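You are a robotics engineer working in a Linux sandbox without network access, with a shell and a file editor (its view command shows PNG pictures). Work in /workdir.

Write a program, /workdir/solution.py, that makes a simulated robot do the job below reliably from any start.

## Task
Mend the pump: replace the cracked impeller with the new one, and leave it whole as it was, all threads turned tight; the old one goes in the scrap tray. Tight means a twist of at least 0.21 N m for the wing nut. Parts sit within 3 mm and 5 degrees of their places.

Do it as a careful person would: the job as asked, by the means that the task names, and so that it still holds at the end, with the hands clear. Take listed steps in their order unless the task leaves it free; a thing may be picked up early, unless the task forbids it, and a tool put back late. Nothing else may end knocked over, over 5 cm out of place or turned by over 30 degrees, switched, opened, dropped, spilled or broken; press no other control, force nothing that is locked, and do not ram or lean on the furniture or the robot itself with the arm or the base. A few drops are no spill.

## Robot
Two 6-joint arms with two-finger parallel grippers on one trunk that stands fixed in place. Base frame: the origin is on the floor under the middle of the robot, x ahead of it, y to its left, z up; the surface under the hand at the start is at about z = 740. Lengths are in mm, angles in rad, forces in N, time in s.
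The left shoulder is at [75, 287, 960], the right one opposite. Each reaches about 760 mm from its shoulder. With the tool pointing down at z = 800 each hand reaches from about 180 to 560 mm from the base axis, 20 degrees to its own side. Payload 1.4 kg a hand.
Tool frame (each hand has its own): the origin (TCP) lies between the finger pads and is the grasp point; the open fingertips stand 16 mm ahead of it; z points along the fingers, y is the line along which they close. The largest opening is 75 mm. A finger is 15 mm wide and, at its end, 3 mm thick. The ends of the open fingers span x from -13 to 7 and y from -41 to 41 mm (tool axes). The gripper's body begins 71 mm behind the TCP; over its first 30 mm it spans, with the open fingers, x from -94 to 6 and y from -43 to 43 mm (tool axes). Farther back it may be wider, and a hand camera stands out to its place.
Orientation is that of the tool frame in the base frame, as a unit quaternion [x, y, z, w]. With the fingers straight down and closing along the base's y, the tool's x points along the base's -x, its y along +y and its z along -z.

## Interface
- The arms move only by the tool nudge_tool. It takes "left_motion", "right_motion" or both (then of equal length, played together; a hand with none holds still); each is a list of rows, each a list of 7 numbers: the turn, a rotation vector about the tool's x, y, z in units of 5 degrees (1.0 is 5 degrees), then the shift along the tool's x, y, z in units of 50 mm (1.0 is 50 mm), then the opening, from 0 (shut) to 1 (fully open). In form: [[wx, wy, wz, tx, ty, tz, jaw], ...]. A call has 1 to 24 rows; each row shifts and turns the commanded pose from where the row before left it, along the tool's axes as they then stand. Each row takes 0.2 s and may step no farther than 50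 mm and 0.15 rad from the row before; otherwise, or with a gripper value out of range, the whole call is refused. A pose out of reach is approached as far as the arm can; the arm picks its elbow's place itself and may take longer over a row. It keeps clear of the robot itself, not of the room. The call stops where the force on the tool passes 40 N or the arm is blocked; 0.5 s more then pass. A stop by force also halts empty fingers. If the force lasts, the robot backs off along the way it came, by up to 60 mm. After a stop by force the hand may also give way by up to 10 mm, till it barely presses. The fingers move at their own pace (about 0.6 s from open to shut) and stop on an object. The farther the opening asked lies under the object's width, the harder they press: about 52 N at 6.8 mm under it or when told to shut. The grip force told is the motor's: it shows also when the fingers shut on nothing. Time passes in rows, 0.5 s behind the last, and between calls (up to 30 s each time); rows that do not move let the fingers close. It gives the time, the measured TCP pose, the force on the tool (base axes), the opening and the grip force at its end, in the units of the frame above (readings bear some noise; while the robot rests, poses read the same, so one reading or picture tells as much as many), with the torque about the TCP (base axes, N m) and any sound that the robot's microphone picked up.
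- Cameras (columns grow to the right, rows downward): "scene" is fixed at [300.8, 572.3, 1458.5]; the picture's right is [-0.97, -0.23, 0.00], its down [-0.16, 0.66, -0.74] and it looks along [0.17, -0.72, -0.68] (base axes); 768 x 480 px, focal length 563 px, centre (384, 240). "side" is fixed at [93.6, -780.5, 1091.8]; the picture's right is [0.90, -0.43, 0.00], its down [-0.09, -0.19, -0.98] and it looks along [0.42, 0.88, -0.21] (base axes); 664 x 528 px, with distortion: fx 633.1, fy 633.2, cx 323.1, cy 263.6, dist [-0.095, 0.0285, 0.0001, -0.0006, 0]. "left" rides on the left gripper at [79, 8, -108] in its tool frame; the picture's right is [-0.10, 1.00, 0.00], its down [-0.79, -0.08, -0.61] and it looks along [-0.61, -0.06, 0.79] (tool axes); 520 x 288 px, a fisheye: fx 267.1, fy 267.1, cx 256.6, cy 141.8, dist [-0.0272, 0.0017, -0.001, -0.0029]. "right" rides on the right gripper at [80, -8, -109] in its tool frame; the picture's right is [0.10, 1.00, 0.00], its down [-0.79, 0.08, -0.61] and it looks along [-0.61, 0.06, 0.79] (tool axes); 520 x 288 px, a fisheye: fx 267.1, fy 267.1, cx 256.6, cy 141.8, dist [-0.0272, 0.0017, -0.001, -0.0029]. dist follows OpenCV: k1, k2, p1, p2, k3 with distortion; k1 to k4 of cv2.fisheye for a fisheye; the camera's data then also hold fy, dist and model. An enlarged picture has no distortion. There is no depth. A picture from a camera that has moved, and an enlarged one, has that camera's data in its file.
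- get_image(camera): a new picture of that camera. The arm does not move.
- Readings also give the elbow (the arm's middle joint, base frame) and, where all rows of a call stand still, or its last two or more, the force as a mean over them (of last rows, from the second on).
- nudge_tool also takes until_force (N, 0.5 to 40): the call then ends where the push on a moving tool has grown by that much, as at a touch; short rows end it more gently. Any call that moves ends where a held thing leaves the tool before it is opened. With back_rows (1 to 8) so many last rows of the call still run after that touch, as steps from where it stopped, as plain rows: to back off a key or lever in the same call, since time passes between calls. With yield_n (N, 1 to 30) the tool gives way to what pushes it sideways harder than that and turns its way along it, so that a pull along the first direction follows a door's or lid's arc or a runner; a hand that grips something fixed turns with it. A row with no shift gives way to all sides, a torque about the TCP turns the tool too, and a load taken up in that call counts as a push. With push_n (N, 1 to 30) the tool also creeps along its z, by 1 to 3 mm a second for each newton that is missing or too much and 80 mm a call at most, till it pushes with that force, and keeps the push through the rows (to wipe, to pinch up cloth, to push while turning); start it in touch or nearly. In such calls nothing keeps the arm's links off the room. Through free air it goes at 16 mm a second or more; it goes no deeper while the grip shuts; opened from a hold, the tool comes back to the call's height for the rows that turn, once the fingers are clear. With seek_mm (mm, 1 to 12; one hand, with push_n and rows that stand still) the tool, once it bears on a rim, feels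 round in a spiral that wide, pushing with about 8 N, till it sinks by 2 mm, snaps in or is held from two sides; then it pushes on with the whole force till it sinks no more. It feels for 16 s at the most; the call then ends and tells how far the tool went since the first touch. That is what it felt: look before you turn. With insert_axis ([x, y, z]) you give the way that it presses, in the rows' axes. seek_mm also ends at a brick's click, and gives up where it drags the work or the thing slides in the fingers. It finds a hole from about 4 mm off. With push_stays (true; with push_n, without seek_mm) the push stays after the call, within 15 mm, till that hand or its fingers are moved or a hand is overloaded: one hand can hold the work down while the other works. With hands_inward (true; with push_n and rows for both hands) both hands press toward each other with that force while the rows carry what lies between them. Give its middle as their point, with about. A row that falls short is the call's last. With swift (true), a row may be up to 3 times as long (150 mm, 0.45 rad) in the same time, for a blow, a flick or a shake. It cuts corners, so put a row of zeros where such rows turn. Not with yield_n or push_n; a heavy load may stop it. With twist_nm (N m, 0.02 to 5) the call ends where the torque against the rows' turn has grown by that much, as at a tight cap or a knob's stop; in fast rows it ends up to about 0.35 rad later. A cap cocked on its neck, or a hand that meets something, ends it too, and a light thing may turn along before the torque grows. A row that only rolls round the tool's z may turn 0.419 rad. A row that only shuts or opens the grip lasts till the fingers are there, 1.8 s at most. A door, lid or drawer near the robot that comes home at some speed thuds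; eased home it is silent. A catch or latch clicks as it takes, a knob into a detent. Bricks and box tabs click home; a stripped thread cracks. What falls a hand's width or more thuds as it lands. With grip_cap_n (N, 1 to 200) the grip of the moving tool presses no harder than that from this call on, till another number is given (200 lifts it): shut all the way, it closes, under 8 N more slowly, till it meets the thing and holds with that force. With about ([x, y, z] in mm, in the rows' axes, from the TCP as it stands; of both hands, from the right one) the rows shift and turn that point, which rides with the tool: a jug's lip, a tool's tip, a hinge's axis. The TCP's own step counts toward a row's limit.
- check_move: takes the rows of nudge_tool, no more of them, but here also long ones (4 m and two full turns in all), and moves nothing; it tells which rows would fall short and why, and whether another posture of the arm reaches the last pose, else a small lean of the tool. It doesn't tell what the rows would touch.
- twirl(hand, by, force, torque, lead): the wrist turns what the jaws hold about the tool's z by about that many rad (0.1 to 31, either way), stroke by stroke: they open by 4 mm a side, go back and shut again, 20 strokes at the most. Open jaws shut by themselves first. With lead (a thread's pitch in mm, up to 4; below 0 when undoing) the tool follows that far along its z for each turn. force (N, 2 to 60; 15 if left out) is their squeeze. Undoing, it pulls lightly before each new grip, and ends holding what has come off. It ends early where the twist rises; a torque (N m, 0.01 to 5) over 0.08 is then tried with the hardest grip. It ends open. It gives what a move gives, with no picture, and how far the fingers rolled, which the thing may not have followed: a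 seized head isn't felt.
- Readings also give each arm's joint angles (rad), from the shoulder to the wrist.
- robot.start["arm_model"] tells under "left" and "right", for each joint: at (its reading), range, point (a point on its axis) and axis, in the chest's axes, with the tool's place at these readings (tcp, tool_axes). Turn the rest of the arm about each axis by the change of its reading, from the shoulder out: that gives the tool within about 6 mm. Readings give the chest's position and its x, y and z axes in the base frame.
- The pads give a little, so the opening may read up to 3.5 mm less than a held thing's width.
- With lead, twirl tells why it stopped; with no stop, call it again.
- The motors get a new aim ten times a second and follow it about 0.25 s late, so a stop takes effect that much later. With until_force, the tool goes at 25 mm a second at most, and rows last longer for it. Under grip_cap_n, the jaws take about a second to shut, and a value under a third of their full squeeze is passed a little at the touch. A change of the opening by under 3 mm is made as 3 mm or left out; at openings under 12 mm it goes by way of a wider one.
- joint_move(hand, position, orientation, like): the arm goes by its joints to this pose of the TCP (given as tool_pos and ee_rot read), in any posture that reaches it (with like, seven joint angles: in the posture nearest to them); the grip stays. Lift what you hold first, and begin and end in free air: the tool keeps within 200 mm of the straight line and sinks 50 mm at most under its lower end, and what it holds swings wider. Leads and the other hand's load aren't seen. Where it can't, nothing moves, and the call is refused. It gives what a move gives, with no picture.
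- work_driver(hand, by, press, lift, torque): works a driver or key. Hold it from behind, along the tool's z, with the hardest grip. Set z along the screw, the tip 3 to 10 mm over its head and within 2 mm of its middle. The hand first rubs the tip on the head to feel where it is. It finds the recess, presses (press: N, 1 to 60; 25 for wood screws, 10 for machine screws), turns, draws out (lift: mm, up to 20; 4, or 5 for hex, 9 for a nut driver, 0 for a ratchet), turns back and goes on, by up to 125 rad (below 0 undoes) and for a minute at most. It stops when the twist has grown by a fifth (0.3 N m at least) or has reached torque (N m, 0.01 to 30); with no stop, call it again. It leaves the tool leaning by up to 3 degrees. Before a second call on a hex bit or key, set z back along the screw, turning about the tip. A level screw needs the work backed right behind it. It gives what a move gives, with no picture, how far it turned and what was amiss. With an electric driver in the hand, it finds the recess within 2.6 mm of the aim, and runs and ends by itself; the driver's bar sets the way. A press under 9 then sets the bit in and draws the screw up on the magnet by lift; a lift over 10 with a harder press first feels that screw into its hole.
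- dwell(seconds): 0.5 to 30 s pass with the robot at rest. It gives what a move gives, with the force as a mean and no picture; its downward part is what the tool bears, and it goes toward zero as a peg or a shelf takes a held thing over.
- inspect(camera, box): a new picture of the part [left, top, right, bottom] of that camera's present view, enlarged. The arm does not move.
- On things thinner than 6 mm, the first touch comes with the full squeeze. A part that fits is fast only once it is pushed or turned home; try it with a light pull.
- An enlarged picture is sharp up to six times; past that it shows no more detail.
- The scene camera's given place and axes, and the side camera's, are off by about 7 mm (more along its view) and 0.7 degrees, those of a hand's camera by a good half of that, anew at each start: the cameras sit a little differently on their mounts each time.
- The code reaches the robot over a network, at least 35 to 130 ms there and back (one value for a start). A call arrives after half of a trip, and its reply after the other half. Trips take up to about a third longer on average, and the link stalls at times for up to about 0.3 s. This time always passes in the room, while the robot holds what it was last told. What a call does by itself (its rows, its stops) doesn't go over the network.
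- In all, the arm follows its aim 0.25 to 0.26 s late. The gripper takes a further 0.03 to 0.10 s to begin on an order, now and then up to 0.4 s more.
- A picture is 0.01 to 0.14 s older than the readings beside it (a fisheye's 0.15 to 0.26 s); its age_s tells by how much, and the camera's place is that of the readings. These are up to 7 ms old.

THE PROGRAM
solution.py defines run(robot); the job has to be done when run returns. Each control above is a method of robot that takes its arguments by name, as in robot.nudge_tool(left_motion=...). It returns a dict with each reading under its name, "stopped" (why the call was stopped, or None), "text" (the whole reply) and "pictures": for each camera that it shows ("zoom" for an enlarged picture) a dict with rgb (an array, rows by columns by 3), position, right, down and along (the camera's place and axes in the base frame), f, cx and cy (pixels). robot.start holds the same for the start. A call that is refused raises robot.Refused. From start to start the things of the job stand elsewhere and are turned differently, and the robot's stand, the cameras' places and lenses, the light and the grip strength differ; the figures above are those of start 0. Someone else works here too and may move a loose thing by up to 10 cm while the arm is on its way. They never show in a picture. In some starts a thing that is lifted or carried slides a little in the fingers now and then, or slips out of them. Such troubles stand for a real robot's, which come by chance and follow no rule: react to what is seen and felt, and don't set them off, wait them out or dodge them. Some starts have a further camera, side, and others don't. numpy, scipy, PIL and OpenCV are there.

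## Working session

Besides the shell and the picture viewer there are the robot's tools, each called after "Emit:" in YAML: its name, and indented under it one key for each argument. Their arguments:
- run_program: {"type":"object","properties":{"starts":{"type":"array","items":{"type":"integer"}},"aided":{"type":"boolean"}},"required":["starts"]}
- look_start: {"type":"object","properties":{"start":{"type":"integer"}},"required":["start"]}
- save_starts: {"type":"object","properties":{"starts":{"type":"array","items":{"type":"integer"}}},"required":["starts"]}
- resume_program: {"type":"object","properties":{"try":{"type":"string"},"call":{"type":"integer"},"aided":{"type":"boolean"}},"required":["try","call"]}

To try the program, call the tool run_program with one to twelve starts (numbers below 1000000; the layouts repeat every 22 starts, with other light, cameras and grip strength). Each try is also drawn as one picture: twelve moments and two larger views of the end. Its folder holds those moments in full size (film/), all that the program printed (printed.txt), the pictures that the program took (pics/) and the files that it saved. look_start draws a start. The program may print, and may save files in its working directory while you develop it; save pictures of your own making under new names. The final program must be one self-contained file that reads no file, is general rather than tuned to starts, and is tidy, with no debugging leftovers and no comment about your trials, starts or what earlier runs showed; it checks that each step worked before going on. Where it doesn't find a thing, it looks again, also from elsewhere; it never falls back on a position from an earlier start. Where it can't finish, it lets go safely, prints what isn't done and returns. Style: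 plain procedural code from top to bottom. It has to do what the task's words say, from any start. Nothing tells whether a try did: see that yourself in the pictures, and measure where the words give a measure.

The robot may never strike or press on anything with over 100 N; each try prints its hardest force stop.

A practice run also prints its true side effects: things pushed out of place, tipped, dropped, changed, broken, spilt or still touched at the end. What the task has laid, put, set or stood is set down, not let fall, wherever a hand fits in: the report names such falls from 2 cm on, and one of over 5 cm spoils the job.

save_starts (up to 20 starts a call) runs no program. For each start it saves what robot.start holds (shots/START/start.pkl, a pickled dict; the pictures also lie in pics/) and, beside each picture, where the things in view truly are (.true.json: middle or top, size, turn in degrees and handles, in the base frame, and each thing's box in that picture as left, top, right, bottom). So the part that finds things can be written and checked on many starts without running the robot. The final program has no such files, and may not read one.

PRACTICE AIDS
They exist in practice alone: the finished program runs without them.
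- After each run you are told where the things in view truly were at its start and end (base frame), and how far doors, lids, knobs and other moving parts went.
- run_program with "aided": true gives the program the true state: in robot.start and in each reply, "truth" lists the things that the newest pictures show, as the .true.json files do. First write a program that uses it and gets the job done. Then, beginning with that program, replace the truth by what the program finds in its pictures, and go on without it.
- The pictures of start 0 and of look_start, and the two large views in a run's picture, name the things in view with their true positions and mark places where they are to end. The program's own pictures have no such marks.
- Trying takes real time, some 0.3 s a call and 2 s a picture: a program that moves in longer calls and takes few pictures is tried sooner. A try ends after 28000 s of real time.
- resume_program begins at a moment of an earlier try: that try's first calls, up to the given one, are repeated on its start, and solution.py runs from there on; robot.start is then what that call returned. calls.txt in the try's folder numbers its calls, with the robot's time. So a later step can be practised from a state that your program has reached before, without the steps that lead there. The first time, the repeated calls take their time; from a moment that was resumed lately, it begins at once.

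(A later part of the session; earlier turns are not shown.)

View /workdir/v/a.png

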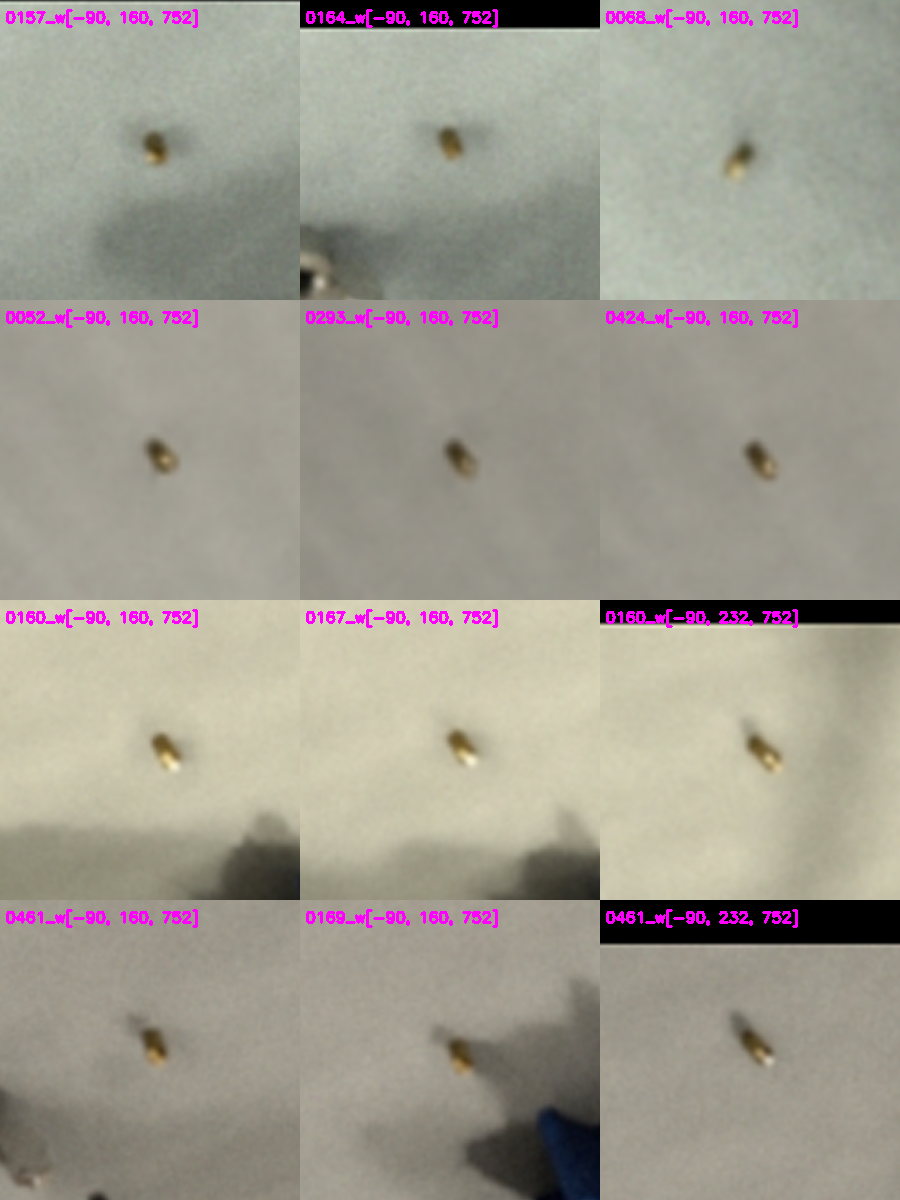

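```bash
cd /workdir; sed -n '/^#30[0-9]/,/^#325/p' runs/040_start146/log.txt | cut -c1-220; echo; sed -n '/^#328/,/^#338/p' runs/040_start139/log.txt | cut -c1-220; cat dev/drop.py dev/o1.py
```

```text
#300|721s travel left [ -4.2   2.1 907.8] yaw -29.9 tilt 14.7 err [-1.   0.2 -1.4] 46.0
#302|723s bearings True 2.5 0.65 [-1.26  0.28 -0.34  0.18 -0.01 -0.15]
#302|723s spot cover True 1 0.63 [ -0.1  -0.  831.9] yaw -0.3 tilt 0.1 [-0.1 -0.  -0.1  0.   0.1 -0.3] ('true', (array([  0.,   0., 843.]), -90.0, 0, [832.0, 855.0]))
#305|727s bearings True 2.5 0.66 [-0.39 -0.46 -0.13 -0.03 -0.2  -0.02]
#305|728s spot cover True 1 0.62 [ -0.4   0.  832.1] yaw -0.5 tilt 0.1 [-0.3  0.   0.2  0.   0.  -0.2] ('true', (array([  0.,   0., 843.]), -90.0, 0, [832.0, 855.0]))
#309|734s pinch cover [ -2.7   1.9 855.2] yaw -30.5 tilt 15.1 F [0.  0.  0.3] T [0.04 0.07 0.05] gap 30.4 52.1
#310|737s bear -2 [  0.8  -0.7 840.6] yaw -0.6 tilt 0.2 F [ 3. -1. -2.] 30.4
#311|739s bear -2 [  0.6  -0.9 848.1] yaw -0.6 tilt 0.1 F [ 2. -1. -2.] 30.4
#312|742s    nudge_tool left 4  t 462.2 [509.9, 92.3, 894.1] F [-0.2, 1.5, -0.3] T [-0.01, 0.03, 0.02] gap 0.0 39.2 ['stopped in row 4 (left hand): the held thing left the tool; the commanded pose is now the measured one
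#312|742s !! play the cover slipped out of the fingers
#312|742s  [  3.4  -2.  891.5] yaw -30.5 tilt 17.8 F [-0.23  1.5  -0.3 ] T [-0.01  0.03  0.02] gap 0.0 39.2
#312|742s == PRINT Mishap: the cover slipped out of the fingers.
#312|742s == free hands
#318|747s travel left [-91.3  42.5 965. ] yaw -26.4 tilt 16.1 err [ 0.4 -2.2  0. ] 74.9
#319|748s bearings False 4 0.38 [-2.36  0.92  4.04  0.76 -1.22  0.04]
#320|758s anyhow [ 71. -69. 783.] (2.8, '[ 38.2 -28.5 784.6] yaw -25.4 tilt 73.8')
#321|770s anyhow [ -6.  85. 784.] (5.5, '[ -5.8   5.9 834.8] yaw 8.8 tilt 15.0')
#322|782s anyhow [  -3. -226.  775.] (0.7, '[  14.8 -230.1  823.6] yaw 125.6 tilt 64.6')
#322|782s == comb cover False False
#324|787s bearings False 2.5 0.39 [-1.54  0.67  3.3   0.68 -0.51  0.06]
#324|788s bearings False 8 0.37 [-5.5   0.25  6.24  1.43 -3.51  0.1 ]
#324|788s !! look the pump is not where it was
#324|788s  [-91.3  42.5 965. ] yaw -26.4 tilt 16.1 F [ 0.5  -0.19 -0.8 ] T [-0.03  0.04 -0.01] gap 74.9 0.0
#324|788s == PRINT Mishap: the pump is not where it was.
#324|788s == free hands
#326|790s travel left [-99.7  48.2 964.7] yaw -26.3 tilt 15.8 err [-1.  -0.4 -0.3] 74.9
#327|792s recognise r 95 [0. 0.] 0.39 [ -1.2   2.  755.9] yaw -0.1 tilt 0.8
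#327|792s recognise r 95 [ -1. -39.] 0.39 [ -1.2   2.2 756.8] yaw 0.1 tilt 1.4
#327|793s recognise r 95 [   7. -235.] 0.18 [  68.6 -244.1  746.2] yaw 165.4 tilt 1.7
#328|795s bearings False 8 0.38 [-3.15  1.15  5.1   0.89 -1.4   0.05]
#330|797s travel left [-202.1   60.5  965.5] yaw -33.0 tilt 15.8 err [0.  0.4 0.5] 74.9
#331|801s recognise r 95 [0. 0.] 0.51 [ -2.2   2.2 755.6] yaw 0.3 tilt 0.7
#331|803s recognise r 95 [-34.  -7.] 0.53 [  2.2  -2.2 749.3] yaw 0.0 tilt 0.5
#331|805s recognise r 95 [  25. -161.] 0.21 [  -8.6 -146.9  748.9] yaw 121.6 tilt 1.8
#331|806s recognise r 95 [-34. 189.] 0.12 [  9.3 124.2 754.9] yaw -11.4 tilt 1.0
#332|809s bearings True 8 0.45 [-1.39  0.03  2.24  0.38 -0.18  0.2 ]
#334|812s travel left [-98.7  47.2 964.4] yaw -26.3 tilt 15.9 err [-0.  -1.3 -0.6] 74.9
#335|813s bearings False 4 0.38 [-2.65  0.91  3.5   0.82 -1.05  0.02]
#337|816s travel left [-113.8  205.7  964.7] yaw -2.6 tilt 16.0 err [ 0.6  0.6 -0.3] 74.9
#338|817s bearings True 4 0.46 [ 1.96 -0.54 -0.35 -0.4  -0.17 -0.13]
#340|819s travel left [-249.2  295.3  991.4] yaw 1.2 tilt 0.7 err [0.6 0.2 1.4] 74.9
#342|823s travel right [-124.9 -110.3  963.9] yaw 41.0 tilt 22.4 err [ 0.8 -0.5 -1.1] 74.9
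#343|826s recognise r 95 [0. 0.] 0.48 [ -0.4  -0.3 753.2] yaw 0.3 tilt 0.4
#343|828s recognise r 95 [-10. -11.] 0.47 [ -0.2  -0.4 753.2] yaw 0.1 tilt 0.4
#344|830s bearings True 8 0.4 [-0.78 -0.7   1.62  0.31 -0.15 -0.06]
#346|832s travel right [-125.1 -110.8  963.5] yaw 41.0 tilt 22.4 err [ 0.6 -1.  -1.5] 74.9
#347|834s bearings True 4 0.47 [ 0.21 -0.25 -0.55 -0.01 -0.09  0.17]
#349|837s travel right [ -98.7 -240.9  965. ] yaw 22.4 tilt 15.9 err [-1.4  0.6  0. ] 74.9
#350|838s bearings True 4 0.49 [-0.13 -0.5  -0.59  0.04  0.   -0.07]
#350|838s == survey [('tray', '[  71.9 -235.6  752. ] yaw -0.5 tilt 0.0', ('true', (array([  70., -230.,  764.]), -90.0, 0, [752.0, 777.0]))), ('new impeller', '[-13.6 194.8 752. ] yaw 33.9 tilt 0.0', ('true', (array([-1
#350|838s checkpoint s350
#352|841s travel right [-232.2 -443.7  991.6] yaw 1.0 tilt 0.4 err [0.8 1.  1.6] 74.9
#354|845s travel left [-98.5  48.3 963.8] yaw -26.2 tilt 15.7 err [ 0.2 -0.3 -1.2] 74.9
#355|846s bearings False 4 0.38 [-2.94  0.02  3.59  0.78 -1.04 -0.13]
#356|861s anyhow [ 73. -68. 783.] (5.4, '[ 67.7 -31.4 756.1] yaw -1.7 tilt 59.0')
#357|881s anyhow [-17.  82. 784.] (4.2, '[ -6.8   3.2 840. ] yaw -174.0 tilt 7.3')
#358|895s anyhow [  -9. -228.  775.] (3.5, '[   0.4 -284.6  821.1] yaw -51.4 tilt 30.4')
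#359|910s anyhow [-78. -76. 775.] (-2.1, '[-84.6   9.  841.8] yaw -141.8 tilt 72.9')
#359|910s == comb cover False False
#361|917s bearings False 2.5 0.4 [-1.94  0.27  2.51  0.5  -0.61 -0.15]
#361|918s bearings False 8 0.39 [-3.52  0.53  4.9   0.88 -1.28 -0.1 ]
#361|918s !! look the pump is not where it was
#361|918s  [-98.5  48.3 963.8] yaw -26.2 tilt 15.7 F [-0.39 -0.41 -0.5 ] T [-0.01 -0.03  0.01] gap 74.9 0.1
#361|918s == PRINT Mishap: the pump is not where it was.
#361|918s == free hands
#363|920s travel left [-99.5  48.4 964.1] yaw -26.3 tilt 15.7 err [-0.8 -0.2 -0.9] 74.9
#364|922s recognise r 95 [0. 0.] 0.38 [ -2.2   1.3 756.7] yaw -0.1 tilt 1.3
#364|924s recognise r 95 [ -4. -39.] 0.38 [ -1.9   1.1 755.9] yaw -0.1 tilt 1.2
#364|925s recognise r 95 [   7. -237.] 0.21 [  66.5 -247.   747. ] yaw 163.0 tilt 1.6
#366|929s travel left [-203.1   60.4  965. ] yaw -33.1 tilt 15.9 err [-0.9  0.3  0. ] 74.9
#367|932s recognise r 95 [0. 0.] 0.5 [ -0.9   0.2 752.9] yaw 0.5 tilt 0.7
#367|933s recognise r 95 [-36.  -4.] 0.48 [ -1.2   0.4 753.4] yaw 0.6 tilt 0.9
#367|935s recognise r 95 [  25. -161.] 0.23 [  74.2 -198.3  754.9] yaw -3.2 tilt 1.7
#367|936s recognise r 95 [-36. 189.] 0.11 [  9.6 123.3 754.7] yaw 162.0 tilt 0.8
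#368|938s bearings True 8 0.44 [-0.37 -1.15 -0.53  0.22 -1.02  0.7 ]
#370|941s travel left [-99.1  47.1 964.6] yaw -26.3 tilt 16.0 err [-0.4 -1.5 -0.4] 74.9
#371|942s bearings False 4 0.4 [-2.57  1.31  3.8   0.76 -1.01 -0.05]
#373|945s travel left [-114.4  207.3  965.8] yaw -2.5 tilt 15.9 err [-0.   2.3  0.8] 74.9
#374|946s bearings True 4 0.47 [ 0.83  0.15 -0.1  -0.2   0.03 -0.2 ]
#376|949s travel left [-248.3  294.8  990.3] yaw 1.3 tilt 0.7 err [ 1.5 -0.3  0.3] 74.9
#378|952s travel right [-124.1 -111.3  965.1] yaw 40.8 tilt 22.4 err [ 1.6 -1.5  0.1] 74.9
#379|954s recognise r 95 [0. 0.] 0.48 [  1.   -0.3 752. ] yaw 0.1 tilt 0.2
#379|954s recognise r 95 [-10. -14.] 0.46 [  0.8  -1.  752.8] yaw -0.1 tilt 0.5
#380|956s bearings True 8 0.41 [-1.5  -1.62  2.43  0.09  0.15  0.08]
#382|959s travel right [-126.2 -109.5  962.3] yaw 41.1 tilt 22.2 err [-0.4  0.2 -2.7] 74.9
#383|960s bearings True 4 0.48 [ 1.18  0.82 -1.48  0.03 -0.17  0.08]
#385|962s travel right [ -98.2 -242.   965.7] yaw 22.3 tilt 16.1 err [-0.9 -0.4  0.7] 74.9
#386|963s bearings True 4 0.48 [-0.2   0.66 -0.19  0.2  -0.15 -0.06]
#386|963s == survey [('tray', '[  71.9 -235.6  752. ] yaw -0.5 tilt 0.0', ('true', (array([  70., -230.,  764.]), -90.0, 0, [752.0, 777.0]))), ('new impeller', '[-13.6 194.8 752. ] yaw 33.9 tilt 0.0', ('true', (array([-1
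#386|963s checkpoint s386
#388|967s travel right [-233.7 -442.6  988.6] yaw 1.2 tilt 0.3 err [-0.7  2.1 -1.4] 74.9
#390|970s travel left [-99.9  48.2 963.4] yaw -26.1 tilt 15.4 err [-1.2 -0.4 -1.6] 74.9
#391|971s bearings False 4 0.4 [-2.88  0.13  3.78  0.65 -0.94 -0.1 ]
#392|981s anyhow [ 72. -68. 783.] (4.2, '[ 39.8 -35.  774.4] yaw -35.5 tilt 58.8')
#393|997s anyhow [-17.  88. 783.] (-2.0, '[-37.   25.9 854.9] yaw -84.0 tilt 87.1')
#394|1008s anyhow [  -9. -228.  775.] (3.2, '[  -0.8 -283.8  820.5] yaw -60.0 tilt 31.0')
#395|1022s anyhow [-78. -73. 775.] (-1.6, '[-34.5  -2.3 856.9] yaw -80.3 tilt 73.4')
#395|1022s == comb cover False False
#397|1028s bearings False 2.5 0.37 [ 0.47 -1.42 -1.43  0.06 -0.05 -0.24]
#397|1028s bearings False 8 0.38 [-3.    0.55  4.43  0.73 -1.21 -0.11]
#397|1028s !! look the pump is not where it was
#397|1028s  [-99.9  48.2 963.4] yaw -26.1 tilt 15.4 F [-1.41  0.37 -1.1 ] T [-0.02 -0.03 -0.05] gap 74.9 0.0
#397|1028s == PRINT Mishap: the pump is not where it was.
#397|1028s == free hands
#399|1030s travel left [-98.7  48.1 965.9] yaw -26.1 tilt 16.2 err [ 0.  -0.4  0.9] 74.9
#400|1032s recognise r 95 [0. 0.] 0.38 [ -2.1   1.2 756.6] yaw -0.2 tilt 1.5
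#400|1033s recognise r 95 [ -1. -41.] 0.39 [ -1.8   0.9 755.7] yaw -0.2 tilt 1.3
#400|1034s recognise r 95 [   9. -235.] 0.22 [  61.9 -251.4  752.6] yaw -16.4 tilt 1.1
#401|1036s bearings False 8 0.38 [-3.96  0.08  4.74  0.86 -1.3  -0.14]
#403|1038s travel left [-202.3   61.1  965.9] yaw -33.2 tilt 15.8 err [-0.2  1.   0.9] 74.9
#404|1040s recognise r 95 [0. 0.] 0.49 [ -1.5   1.8 754.5] yaw 0.2 tilt 0.9
#404|1041s recognise r 95 [-36.  -4.] 0.54 [  1.1  -1.6 749.7] yaw -0.1 tilt 0.5
#404|1042s recognise r 95 [  25. -161.] 0.22 [  73.7 -197.4  754.7] yaw -4.3 tilt 1.5
#404|1042s recognise r 95 [-33. 189.] 0.15 [ 10.4 105.4 752.7] yaw 98.3 tilt 0.9
#405|1045s bearings True 8 0.45 [-1.1  -0.17  0.35  0.12 -0.88  0.  ]
#407|1048s travel left [-99.3  47.9 963.6] yaw -26.4 tilt 16.0 err [-0.6 -0.7 -1.4] 74.9
#408|1049s bearings False 4 0.39 [-2.78  0.08  3.69  0.7  -0.93 -0.12]
#410|1051s travel left [-115.5  206.   964.9] yaw -2.7 tilt 15.7 err [-1.1  1.  -0.1] 74.9
#411|1052s bearings False 4 0.45 [ 1.07  0.16  0.1  -0.25  0.08 -0.25]
#413|1055s travel left [-249.   294.5  989.6] yaw 1.4 tilt 0.5 err [ 0.9 -0.6 -0.4] 74.9
#415|1059s travel right [-126.2 -110.6  965.7] yaw 41.0 tilt 22.6 err [-0.4 -0.8  0.7] 74.9
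#416|1060s recognise r 95 [0. 0.] 0.48 [  0.6  -0.2 751.5] yaw 0.0 tilt 0.2
#416|1061s recognise r 95 [-31.   7.] 0.48 [  0.6  -0.3 751.6] yaw -0.0 tilt 0.3
#417|1063s bearings True 8 0.4 [ 0.31 -0.07 -0.48  0.14 -0.09 -0.04]
#419|1065s travel right [-125.5 -110.3  965.7] yaw 40.9 tilt 22.7 err [ 0.3 -0.6  0.7] 74.9
#420|1066s bearings True 4 0.49 [ 0.52  0.13 -0.71 -0.12 -0.1   0.1 ]
#422|1069s travel right [ -96.8 -241.1  963.4] yaw 22.3 tilt 15.6 err [ 0.5  0.4 -1.6] 74.9
#423|1070s bearings True 4 0.51 [ 0.5   0.05 -0.12  0.02  0.07 -0.16]
#423|1071s == survey [('tray', '[  71.9 -235.6  752. ] yaw -0.5 tilt 0.0', ('true', (array([  70., -230.,  764.]), -90.0, 0, [752.0, 777.0]))), ('new impeller', '[-13.6 194.8 752. ] yaw 33.9 tilt 0.0', ('true', (array([-
#423|1071s checkpoint s423
#425|1074s travel right [-234.  -444.2  988.4] yaw 1.1 tilt 0.4 err [-0.9  0.5 -1.6] 74.9
#427|1077s travel left [-99.6  48.5 964.1] yaw -26.4 tilt 15.8 err [-0.9 -0.  -0.9] 74.9
#428|1079s bearings False 4 0.39 [-3.12 -0.12  3.91  0.68 -0.89 -0.18]
#429|1093s anyhow [ 72. -71. 783.] (4.7, '[ 68.8 -33.4 754.2] yaw -1.4 tilt 58.7')
#430|1107s anyhow [-20.  85. 784.] (2.7, '[-34.3  88.1 775.6] yaw 85.6 tilt 88.4')
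#431|1123s anyhow [-79. -68. 783.] (-1.1, '[-47.3 -21.9 792.2] yaw 107.2 tilt 77.7')
#432|1137s anyhow [  -9. -231.  775.] (2.3, '[ -17.5 -265.4  831.7] yaw 157.8 tilt 31.0')
#432|1137s == comb cover False False
#434|1142s bearings False 2.5 0.39 [-2.34  0.43  2.93  0.45 -0.6  -0.16]
#434|1142s bearings False 8 0.38 [-3.82  0.54  5.02  0.83 -1.32 -0.1 ]
#434|1142s !! look the pump is not where it was
#434|1142s  [-99.6  48.5 964.1] yaw -26.4 tilt 15.8 F [-0.21  0.4  -0.5 ] T [-0.01 -0.01  0.02] gap 74.9 0.0
#434|1142s == PRINT Mishap: the pump is not where it was.
#434|1142s == free hands
#436|1144s travel left [-98.8  48.7 964.8] yaw -26.3 tilt 15.9 err [-0.1  0.1 -0.2] 74.9
#437|1146s recognise r 95 [0. 0.] 0.39 [ -1.7   1.4 755.9] yaw -0.2 tilt 0.8
#437|1146s recognise r 95 [ -4. -39.] 0.4 [ -1.7   1.5 756.2] yaw -0.1 tilt 1.1
#437|1147s recognise r 95 [   9. -237.] 0.19 [  65.9 -246.4  748.8] yaw 160.9 tilt 1.5
#438|1149s bearings False 8 0.39 [-3.48  0.57  4.79  0.77 -1.2  -0.08]
#440|1152s travel left [-202.5   60.5  965.7] yaw -33.4 tilt 15.6 err [-0.3  0.5  0.7] 74.9
#441|1153s recognise r 95 [0. 0.] 0.5 [ -0.3  -0.  752.9] yaw 0.6 tilt 0.8
#441|1154s recognise r 95 [-36.  -4.] 0.5 [  0.2  -0.5 752.2] yaw 0.6 tilt 0.8
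#441|1154s recognise r 95 [  25. -161.] 0.2 [ -12.7 -153.9  747.2] yaw 89.2 tilt 1.3
#441|1155s recognise r 95 [-36. 189.] 0.11 [ 10.8 102.8 753.9] yaw 107.9 tilt 1.2
#442|1158s bearings True 8 0.44 [-0.68 -0.12  1.18  0.15  0.02  0.11]
#444|1161s travel left [-98.9  48.4 962.5] yaw -26.4 tilt 15.8 err [-0.2 -0.2 -2.5] 74.9
#445|1162s bearings False 4 0.39 [-2.65  0.51  3.16  0.69 -0.78 -0.13]
#447|1165s travel left [-115.8  203.2  966. ] yaw -2.6 tilt 16.0 err [-1.3 -1.8  1. ] 74.9
#448|1166s bearings False 4 0.45 [ 0.57  0.15  0.39 -0.19  0.16 -0.25]
#450|1169s travel left [-249.4  295.7  989.7] yaw 1.5 tilt 0.4 err [ 0.4  0.6 -0.3] 74.9
#452|1173s travel right [-126.9 -111.7  964.3] yaw 40.9 tilt 22.2 err [-1.1 -2.  -0.7] 74.9
#453|1174s recognise r 95 [0. 0.] 0.47 [ -0.9   0.7 752.6] yaw 0.2 tilt 0.1
#453|1174s recognise r 95 [-11. -11.] 0.48 [ -0.7   0.8 752.5] yaw 0.2 tilt 0.0
#454|1176s bearings True 8 0.38 [-0.48  0.6   0.24  0.02  0.14  0.22]
#456|1178s travel right [-125.1 -110.   965.5] yaw 41.1 tilt 22.7 err [ 0.7 -0.2  0.5] 74.9
#457|1179s bearings True 4 0.49 [ 0.88 -0.26 -0.83 -0.08  0.01  0.07]
#459|1185s travel right [ -97.6 -242.7  964.2] yaw 22.2 tilt 15.9 err [-0.3 -1.2 -0.8] 74.9
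#460|1186s bearings True 4 0.49 [-0.2   1.13 -0.76  0.17  0.02  0.05]
#460|1186s == survey [('tray', '[  71.9 -235.6  752. ] yaw -0.5 tilt 0.0', ('true', (array([  70., -230.,  764.]), -90.0, 0, [752.0, 777.0]))), ('new impeller', '[-13.6 194.8 752. ] yaw 33.9 tilt 0.0', ('true', (array([-
#460|1186s checkpoint s460
#462|1189s travel right [-232.5 -441.7  990.4] yaw 1.3 tilt 0.3 err [0.6 3.  0.4] 74.9
#464|1193s travel left [-98.7  49.4 963.5] yaw -26.0 tilt 15.7 err [ 0.   0.9 -1.5] 74.9
#465|1194s bearings False 4 0.39 [-2.63  0.08  3.78  0.67 -0.96 -0.25]
#466|1202s anyhow [ 73. -71. 783.] (4.8, '[ 69.  -33.5 754.4] yaw -1.1 tilt 58.8')
#467|1214s anyhow [-17.  85. 784.] (-0.7, '[-29.4  22.1 852. ] yaw -158.5 tilt 33.7')
#468|1226s anyhow [  -6. -231.  775.] (2.0, '[  11.  -219.4  811. ] yaw -177.3 tilt 76.6')
#469|1238s anyhow [-78. -73. 775.] (-0.7, '[-35.4   0.9 783.9] yaw 67.0 tilt 87.2')
#469|1238s == comb cover False False
#471|1244s bearings False 2.5 0.4 [-1.87  0.16  2.73  0.54 -0.57 -0.25]
#471|1244s bearings False 8 0.39 [-3.07  0.44  4.42  0.74 -1.22 -0.23]
#471|1244s !! look the pump is not where it was
#471|1244s  [-98.7  49.4 963.5] yaw -26.0 tilt 15.7 F [ 1.91 -0.46  1.5 ] T [0.03 0.05 0.  ] gap 74.9 0.1
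#471|1244s == PRINT Mishap: the pump is not where it was.
#471|1244s !! attempt too many mishaps with the cover
#471|1244s == PRINT Stopped: too many mishaps with the cover. Not done: lift off the cover, put the old impeller in the tray, fit the new impeller, put the cover back, tighten the left nut, tighten the right nut.
< truncated lines 186-215 >
...t 16.0 err [-1.  -0.9 -0.7] 74.5
#350|899s bearings False 4 0.39 [-0.12  0.51 -0.57 -0.08 -0.36  0.25]
#352|902s travel left [-93.7 248.7 962. ] yaw -26.1 tilt 15.4 err [-1.   0.2 -3. ] 74.5
#353|903s bearings True 4 0.53 [ 2.16 -0.49 -1.42 -0.48 -0.03 -0.14]
#355|906s travel left [-140.8  435.4  989.1] yaw -1.8 tilt 0.8 err [ 1.7 -1.  -0.9] 74.5
#357|910s travel right [-95.3 -59.6 962.7] yaw 32.2 tilt 15.4 err [-2.1 -1.1 -2.3] 75.0
#358|911s recognise r 95 [0. 0.] 0.39 [  0.4  -0.3 753.7] yaw 0.2 tilt 1.4
#358|912s recognise r 95 [26. 15.] 0.4 [  0.2  -0.2 753.3] yaw 0.2 tilt 0.8
#359|913s bearings False 8 0.34 [-7.22 -5.91  9.68  3.47 -2.54 -0.29]
#361|916s travel right [-190.6  -72.8  963.9] yaw 42.0 tilt 16.0 err [ 1.   0.7 -1.1] 75.0
#362|918s recognise r 95 [0. 0.] 0.52 [  0.9  -0.5 753.6] yaw 0.0 tilt 1.4
#362|919s recognise r 95 [40. 56.] 0.52 [  0.7  -0.6 754.1] yaw 0.1 tilt 1.5
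#362|922s recognise r 95 [-8. 14.] 0.51 [  1.1  -0.6 753.1] yaw -0.1 tilt 1.3
#362|923s recognise r 95 [  24. -190.] 0.18 [  74.8 -209.3  749.5] yaw 54.7 tilt 0.8
#362|925s recognise r 95 [ 13. 218.] 0.23 [ 21.6 278.8 751.1] yaw 17.6 tilt 1.3
#363|928s bearings True 8 0.48 [ 0.46  0.73 -0.38 -0.08 -0.06  0.07]
#365|931s travel right [-94.7 -60.8 964.9] yaw 32.1 tilt 15.5 err [-1.5 -2.3 -0.1] 75.0
#366|932s bearings False 4 0.39 [ 0.03 -1.03  0.66  0.14 -1.   -0.07]
#368|935s travel right [-114.1 -209.   966. ] yaw 4.4 tilt 16.1 err [ 1.6 -0.6  1. ] 75.0
#369|936s bearings False 4 0.45 [ 0.6   1.47 -1.01  0.07  0.07  0.13]
#369|936s == survey [('tray', '[  71.4 -231.3  752. ] yaw 0.4 tilt 0.0', ('true', (array([  70., -230.,  764.]), -90.0, 0, [752.0, 777.0]))), ('new impeller', '[ 42.8 251.6 752. ] yaw 26.6 tilt 0.0', ('true', (array([ 42
#369|936s checkpoint s369
#371|939s travel right [-95.  -59.9 964.6] yaw 32.2 tilt 15.9 err [-1.9 -1.4 -0.4] 75.0
#372|940s bearings False 4 0.42 [-0.43  0.13 -0.21 -0.07 -0.93  0.02]
#373|950s anyhow [153.  85. 775.] (4.1, '[ 56.6  78.8 744.8] yaw -109.4 tilt 77.8')
#374|964s anyhow [ 158. -178.  775.] (2.5, '[ 128.3 -109.6  863.8] yaw -66.0 tilt 62.0')
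#375|980s anyhow [280.  94. 775.] (3.1, '[285.5  60.6 773.1] yaw 28.3 tilt 56.7')
#376|995s anyhow [-14. 216. 775.] (0.7, '[-29.9 212.3 831.4] yaw 25.3 tilt 58.4')
#376|995s == comb cover False False
#378|1000s bearings False 2.5 0.41 [-0.54 -0.13 -0.21  0.06 -0.84  0.08]
#378|1001s bearings False 8 0.39 [-1.41 -0.5   1.16 -0.02 -1.28  0.18]
#378|1001s !! look the pump is not where it was
#378|1001s  [-95.  -59.9 964.6] yaw 32.2 tilt 15.9 F [1.74 1.35 0.2 ] T [0.   0.08 0.03] gap 75.0 0.0
#378|1001s == PRINT Mishap: the pump is not where it was.
#378|1001s == free hands
#380|1004s travel right [-163.7 -303.5  987.8] yaw -1.4 tilt 0.3 err [ 1.  -0.3 -2.2] 75.0
#382|1008s travel left [-74.4  81.9 964.6] yaw -47.2 tilt 15.6 err [ 0.3  1.1 -0.4] 74.5
#383|1010s recognise r 95 [0. 0.] 0.4 [ -0.4  -0.3 752.2] yaw 0.3 tilt 0.5
#383|1011s recognise r 95 [232. 128.] 0.29 [251.8  55.3 752.6] yaw 89.5 tilt 1.1
#384|1013s bearings False 8 0.4 [-0.58 -0.7  -0.38  0.06 -0.32  0.18]
#386|1015s travel left [-168.8   93.2  965.2] yaw -57.9 tilt 16.0 err [-0.1  0.1  0.2] 74.5
#387|1018s recognise r 95 [0. 0.] 0.5 [ -1.4  -0.3 752.6] yaw 0.2 tilt 0.7
#387|1019s recognise r 95 [-26.  33.] 0.5 [ -0.7  -1.  751.4] yaw 0.0 tilt 0.5
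#387|1020s recognise r 95 [  19. -153.] 0.25 [  -2.2 -123.7  755.3] yaw 55.5 tilt 1.2
#388|1023s bearings True 8 0.44 [-1.21 -0.96 -0.21  0.09  0.13 -0.13]
#390|1025s travel left [-75.5  79.6 965.1] yaw -47.4 tilt 15.9 err [-0.8 -1.1  0.1] 74.5
#391|1026s bearings False 4 0.38 [-0.12  0.32 -0.45 -0.   -0.37  0.19]
#393|1029s travel left [-95.  247.6 964.1] yaw -26.1 tilt 15.4 err [-2.3 -0.8 -0.9] 74.5
#394|1030s bearings True 4 0.54 [ 1.57 -1.03 -1.64 -0.34 -0.08 -0.08]
#396|1033s travel left [-140.2  436.6  989. ] yaw -1.7 tilt 0.7 err [ 2.3  0.2 -1. ] 74.5
#398|1037s travel right [-95.3 -59.1 965.1] yaw 32.0 tilt 15.3 err [-2.1 -0.7  0.1] 75.0
#399|1039s recognise r 95 [0. 0.] 0.39 [  0.1  -0.2 753.6] yaw 0.3 tilt 1.4
#399|1040s recognise r 95 [26. 15.] 0.4 [ -0.2  -0.5 754.6] yaw 0.3 tilt 1.4
#400|1042s bearings False 8 0.4 [-2.1  -0.26  2.03 -0.14 -1.61  0.19]
#402|1044s travel right [-190.5  -73.2  965.4] yaw 42.3 tilt 16.3 err [1.1 0.3 0.4] 75.0
#403|1046s recognise r 95 [0. 0.] 0.5 [  1.   -0.7 753. ] yaw -0.2 tilt 0.9
#403|1046s recognise r 95 [37. 54.] 0.51 [  0.9  -0.9 753.6] yaw -0.2 tilt 1.2
#403|1047s recognise r 95 [-13.   9.] 0.52 [  1.5  -0.5 751.9] yaw -0.2 tilt 0.8
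#403|1048s recognise r 95 [  24. -190.] 0.22 [  -3.3 -216.5  747.7] yaw 76.0 tilt 0.7
#403|1049s recognise r 95 [ 14. 215.] 0.27 [ 21.1 273.2 755.8] yaw 113.8 tilt 1.4
#404|1052s bearings True 8 0.48 [ 0.17  0.42  0.01 -0.08 -0.07 -0.12]
#406|1055s travel right [-95.4 -58.  962.7] yaw 32.2 tilt 15.8 err [-2.3  0.4 -2.3] 75.0
#407|1056s bearings False 4 0.41 [ 0.08 -1.47  0.48  0.02 -0.97 -0.07]
#409|1059s travel right [-114.1 -208.3  965.2] yaw 4.4 tilt 16.1 err [1.6 0.1 0.2] 75.0
#410|1060s bearings True 4 0.46 [ 1.46  0.2  -1.4   0.06  0.07 -0.  ]
#410|1060s == survey [('tray', '[  71.4 -231.3  752. ] yaw 0.4 tilt 0.0', ('true', (array([  70., -230.,  764.]), -90.0, 0, [752.0, 777.0]))), ('new impeller', '[ 42.8 251.6 752. ] yaw 26.6 tilt 0.0', ('true', (array([ 4
#410|1060s checkpoint s410
#412|1063s travel right [-93.1 -60.8 963.1] yaw 31.9 tilt 15.6 err [ 0.1 -2.3 -1.9] 75.0
#413|1064s bearings False 4 0.39 [-0.64 -0.42  0.45  0.15 -1.03  0.13]
#414|1074s anyhow [ 156. -181.  775.] (2.3, '[  75.  -195.6  751.5] yaw -3.8 tilt 82.4')
#415|1092s anyhow [278.  91. 775.] (0.6, '[272.2  45.1 806.2] yaw 92.7 tilt 59.6')
#416|1107s anyhow [-78.  28. 782.] (14.5, '[  0.    0.4 831.1] yaw 0.5 tilt 0.5')
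#416|1107s plausible cover False 0.7
#416|1107s plausible cover True 0.7
#416|1107s plausible cover True 0.69
#416|1107s == comb cover [  0.    0.4 831.1] yaw 0.5 tilt 0.0 ('true', (array([ -1.,  -1., 843.]), -90.0, 0, [832.0, 855.0]))
#418|1114s bearings True 2.5 0.68 [ 0.05  0.15 -0.01  0.14  0.02 -0.11]
#418|1120s recognise r 68 [0. 0.] 0.74 [ -0.8  -0.1 832.1] yaw 0.2 tilt 0.6
#418|1121s way cover right [-3.2 -1.9 22.2] yaw 30.0 tilt 15.0
#420|1126s travel right [ -5.7  -2.  907.8] yaw 30.4 tilt 14.3 err [-1.8 -0.1 -1.7] 44.9
#422|1129s bearings True 2.5 0.67 [ 0.19 -0.43  0.18  0.18 -0.17 -0.11]
#422|1129s spot cover True 1 0.67 [ -1.   -0.3 832.3] yaw 0.0 tilt 0.4 [-0.1 -0.1  0.1 -0.  -0.2 -0.2] ('true', (array([ -1.,  -1., 843.]), -90.0, 0, [832.0, 855.0]))
#425|1133s bearings True 2.5 0.67 [ 1.23 -0.37  0.02  0.15  0.01 -0.03]
#425|1133s spot cover True 1 0.65 [ -0.8  -0.2 832. ] yaw 0.0 tilt 0.3 [ 0.1  0.  -0.3  0.1 -0.  -0. ] ('true', (array([ -1.,  -1., 843.]), -90.0, 0, [832.0, 855.0]))
#428|1138s pinch cover [ -3.9  -0.7 854.7] yaw 30.1 tilt 14.8 F [ 0.1 -0.  -0.7] T [ 0.1  -0.    0.01] gap 30.2 57.5
#429|1140s bear -2 [ -0.5   0.6 837.9] yaw -0.0 tilt 0.4 F [ 1.  0. -3.] 30.2
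#430|1142s bear -2 [ -0.1   1.3 844.6] yaw -0.0 tilt 0.2 F [ 3.  3. -2.] 30.2
#431|1144s bear -2 [ -0.7   1.  850.4] yaw -0.0 tilt 0.3 F [-2. -0. -4.] 30.2
#432|1146s bear -2 [ -0.2   0.5 856.6] yaw -0.1 tilt 0.4 F [-0.  0. -3.] 30.2
#432|1146s !! parking there is no free place for the cover
#432|1146s  [ -2.9  -1.1 879.2] yaw 30.0 tilt 15.5 F [-0.1  0.  -3.4] T [0.04 0.02 0.01] gap 30.2 58.0
#432|1146s == PRINT Mishap: there is no free place for the cover.
#432|1146s == free hands
#432|1147s !! parking there is no free place for the cover
#432|1147s  [ -2.9  -1.1 879.2] yaw 30.0 tilt 15.5 F [-0.1  0.  -3.4] T [0.04 0.02 0.01] gap 30.2 58.0
#432|1147s == PRINT there is no free place for the cover
#435|1152s let go [ -8.7  -4.9 908.6] yaw 30.1 tilt 14.4 F [2.12 0.64 0.3 ] T [-0.04 -0.01 -0.01] gap 45.4 0.1
#437|1156s travel right [-163.1 -302.6  989.9] yaw -1.5 tilt 0.3 err [ 1.5  0.6 -0.1] 45.4
#439|1160s travel left [-75.   82.6 963. ] yaw -47.1 tilt 15.7 err [-0.3  1.8 -2. ] 74.5
#440|1162s recognise r 95 [0. 0.] 0.4 [ -0.3   0.2 752.1] yaw 0.1 tilt 0.1
#440|1163s recognise r 95 [229. 128.] 0.28 [252.7  54.7 751.6] yaw 89.1 tilt 1.3
#441|1165s bearings True 8 0.66 [ 0.34  0.39  0.03 -0.17 -0.15  0.06]
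#443|1168s travel left [-75.7  80.6 964.3] yaw -47.2 tilt 15.7 err [-1.  -0.1 -0.7] 74.5
#444|1169s bearings True 4 0.61 [-0.66 -0.82 -0.46  0.1   0.06 -0.15]
#446|1172s travel left [-92.  248.7 967.6] yaw -26.3 tilt 16.0 err [0.7 0.2 2.6] 74.5
#447|1173s bearings True 4 0.62 [ 1.06 -0.58 -1.03 -0.01  0.05  0.02]
#449|1176s travel left [-142.1  435.6  989.5] yaw -2.0 tilt 0.5 err [ 0.4 -0.8 -0.5] 74.5
#451|1182s travel right [-96.1 -59.8 965.5] yaw 32.3 tilt 15.1 err [-3.  -1.3  0.5] 75.0
#452|1184s recognise r 95 [0. 0.] 0.39 [  0.6  -0.3 752.7] yaw 0.2 tilt 0.2
#452|1185s recognise r 95 [24. 18.] 0.39 [  1.1  -0.6 753.2] yaw 0.1 tilt 1.2
#453|1187s bearings True 8 0.53 [-0.3   0.06  0.2   0.16 -0.71 -0.08]
#455|1189s travel right [-92.8 -57.8 966. ] yaw 32.2 tilt 16.3 err [0.3 0.6 1. ] 75.0
#456|1190s bearings True 4 0.57 [-1.4  -0.82  1.16  0.15 -1.14  0.11]
#458|1193s travel right [-114.7 -208.7  965.6] yaw 4.2 tilt 16.3 err [ 0.9 -0.3  0.6] 75.0
#459|1194s bearings True 4 0.57 [ 0.98  0.62 -1.39  0.13  0.07  0.06]
#459|1194s == survey [('tray', '[  71.4 -231.3  752. ] yaw 0.4 tilt 0.0', ('true', (array([  70., -230.,  764.]), -90.0, 0, [752.0, 777.0]))), ('new impeller', '[ 42.8 251.6 752. ] yaw 26.6 tilt 0.0', ('true', (array([ 4
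#459|1194s checkpoint s459
#461|1197s travel right [-99.  -59.4 963.8] yaw 31.9 tilt 15.8 err [-2.   1.  -1.2] 75.0
#462|1198s bearings False 4 0.41 [-1.07 -1.08  1.41  0.08 -1.06  0.17]
#463|1207s anyhow [133. 102. 775.] (2.4, '[ 61.2  70.8 782.2] yaw -108.0 tilt 85.0')
#464|1220s anyhow [ 158. -178.  775.] (2.4, '[ 163.6 -161.7  856.1] yaw -110.6 tilt 87.8')
#465|1232s anyhow [275.  91. 775.] (1.9, '[242.   56.3 841.7] yaw 0.4 tilt 59.2')
#466|1245s anyhow [-81.  31. 782.] (3.4, '[-11.1 -15.3 853.5] yaw 44.8 tilt 64.1')
#467|1256s anyhow [-17. 216. 775.] (0.0, '[  4.2 161.6 802.3] yaw -33.1 tilt 82.9')
#467|1256s == comb cover False False
#469|1261s bearings False 2.5 0.41 [-0.71 -0.59  0.49 -0.05 -0.93  0.04]
#469|1262s bearings False 8 0.41 [-1.55 -1.1   1.78 -0.05 -1.39  0.04]
#469|1262s !! look the pump is not where it was
#469|1262s  [-99.  -59.4 963.8] yaw 31.9 tilt 15.8 F [-1.04 -1.37 -1.3 ] T [ 0.04 -0.01 -0.02] gap 75.0 0.0
#469|1262s == PRINT Mishap: the pump is not where it was.
#469|1262s !! attempt too many mishaps with the cover
#469|1262s == PRINT Stopped: too many mishaps with the cover. Not done: lift off the cover, put the old impeller in the tray, fit the new impeller, put the cover back, tighten the left nut, tighten the right nut.
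#469|1262s == free hands
#471|1265s travel right [-165.8 -302.2  988.2] yaw -1.5 tilt 0.4 err [-1.1  1.1 -1.8] 75.0
#471|1265s == end 815.0
def drop(hand, name, dist, heading):
    arm = ARM[hand]; seat = best_target(hand, [at(yaw=y) @ PARTS[name]['seat'] if name not in NUTS else PARTS[name]['seat'] @ at(yaw=y) for y in range(0, 360, 60 if name != 'cover' else 180)])
    u = np.r_[np.cos(np.radians(heading)), np.sin(np.radians(heading)), 0]
    top = raised(seat, 868); inward = dist < 0; d = abs(dist)
    a, b = (d + 75, d - 50) if inward else (d - 75, d + 50)
    travel(hand, at(*(u * a)) @ top @ inv(arm['grasp']))
    poses = [arm['aim']] + [aim_for(hand, q) for q in trace(hand, [at(*(u * s)) @ top @ inv(arm['grasp']) for s in np.linspace(a, b, 6)[1:]])]
    steps = [offset(inv(p) @ q, np.eye(4)).round(8) for p, q in zip(poses, poses[1:])]
    rows = [[*(np.degrees(s[3:]) / 5).tolist(), *(s[:3] / 50).tolist(), 0 if i < 3 else .7] for i, s in enumerate(steps)]
    note(JOB['robot'].nudge_tool(**{hand + '_motion': rows})); arm.update(aim=poses[-1], jaw=.7); release(hand)
    move(hand, at(z=40) @ tool_pose(hand))
def topple(name, rng):
    hand = nearest_hand(PLACE[name][:3, 3]); make_way(hand); part = PARTS[name]; P = PLACE[name]
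    heading = yaw_of(P) + rng.choice([0, 180]) if name in NUTS else rng.uniform(0, 360)
    heading = rng.uniform(70, 290); u = at(yaw=heading)[:3, 0]; h = wrap(heading - heading_to(hand, P), 180) + heading_to(hand, P)
    tool = lambda s: at(*(P[:3, 3] + u * s + [0, 0, part['height'] - 5 + 16])) @ pointing(h, 0)
    travel(hand, tool(-30), 0 if name in NUTS else 4); move(hand, tool(-30), stride=4)
    follow(hand, [tool(s) for s in np.linspace(-30, part['height'] + 5, 4)]); move(hand, at(z=40) @ tool_pose(hand))
def lay(name, rng):
    P = PLACE[name]; obstacles = all_but(name)
    ways = [(ease(h, P @ grip_on(name, hd, 38), name, obstacles), h, hd) for h in HANDS for hd in PARTS[name]['headings']]
    _, hand, hd = max(ways); pick_up(name, hand, grip_on(name, hd, 38)); pose = parking(hand); place = pose[:2, 3]
    for _ in range(200):
        tool = at(*(place + rng.normal(size=2) * 10), 800) @ pointing(heading_to(hand, pose) + rng.uniform(-130, 130), -34)
        tool = at(z=MAT + 6 - apply(tool @ ARM[hand]['grasp'], edge_points(PARTS[name]['solids'], 1))[:, 2].min()) @ tool
        if ease(hand, tool, name, obstacles) > 0: break
    else: raise Trouble('no lay')
    travel(hand, at(z=25) @ tool); move(hand, tool, stride=8); let_go(hand)
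def recover(name):
    for count in range(3):
        try:
            if count: free_hands()
            find(name)
            if not standing(name) or not best_way(name, [PLACE[name]]): put_aside(name)
            say('== recovered', name, desc(PLACE[name]), true_of(name, PLACE[name])); return True
        except Trouble as e:
            say('== trouble', e)
            if 'nowhere' in str(e) or 'out of reach' in str(e): return False
AROUND = AROUND[:4]
def run(robot):
    robot = restore(robot, CP); rng = np.random.default_rng(len(os.listdir('/workdir/runs')))
    try:
        for name in FIRST: put_aside(name)
        for how, name in ORDER:
            if name not in PLACE or not standing(name): continue
            say('== trial', how, name)
            try:
                if how == 'topple': topple(name, rng)
                elif how == 'lay': lay(name, rng)
                else:
                    hand = fetch(name, alike(name, PARTS[name]['seat']))
                    heading = np.sign(PARTS[name]['seat'][1, 3]) * rng.uniform(110, 150) if name in NUTS else rng.uniform(90, 140) * rng.choice([-1, 1])
                    drop(hand, name, rng.uniform(10, 100 if name == 'cover' else 50 if 'imp' in name else 45) * rng.choice([-1, 1]), heading)
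            except Trouble as e: say('== trouble', e); free_hands()
            recover(name)
    except Exception:
        import traceback; say(traceback.format_exc())
    flush_snaps()
CP='034_start110/cp_306.pkl'; FIRST=['old impeller']
ORDER = [('lay','old impeller'),('drop','right nut'),('drop','old impeller'),('drop','left nut'),('topple','old impeller'),('lay','left nut'),('drop','right nut'),('drop','old impeller'),('lay','right nut'),('drop','left nut')]
```

```bash
cd /workdir; grep -h -A3 'comb .* False' runs/0[234]*/log.txt | grep -E 'recognise r (68|29|17) \[ *-?0\. ' | awk '{print $4, $7=="" ? $6 : $0}' | cut -c1-120 | sort -k1,1 | head -70; ls runs | tail -30
```

```text
17 #578|1451s recognise r 17 [ 0. 58.] 0.68 [ -0.3  58.4 836.6] yaw 50.6 tilt 1.2
17 #846|2237s recognise r 17 [  0. -58.] 0.68 [  0.6 -59.  835.1] yaw 141.3 tilt 0.8
17 #977|2408s recognise r 17 [  0. -58.] 0.63 [  0.7 -59.  835.6] yaw 136.2 tilt 1.0
29 #396|929s recognise r 29 [0. 0.] 0.78 [  0.6  -0.4 802.2] yaw 0.2 tilt 1.1
29 #484|1195s recognise r 29 [0. 0.] 0.62 [ -0.6  -0.5 803.1] yaw 0.1 tilt 0.3
29 #582|1655s recognise r 29 [0. 0.] 0.16 [  1.4   2.8 827.4] yaw -4.6 tilt 1.7
29 #637|1004s recognise r 29 [0. 0.] 0.17 [ -1.    2.3 797.4] yaw -3.6 tilt 1.3
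034_start113
034_start114
035_start105
036_start110
037_start108
037_start122
037_start123
037_start124
037_start125
037_start126
037_start127
037_start128
037_start129
037_start131
037_start132
037_start134
038_start127
039_start127
040_start130
040_start133
040_start135
040_start136
040_start137
040_start138
040_start139
040_start140
040_start141
040_start142
040_start146
040_start168
```

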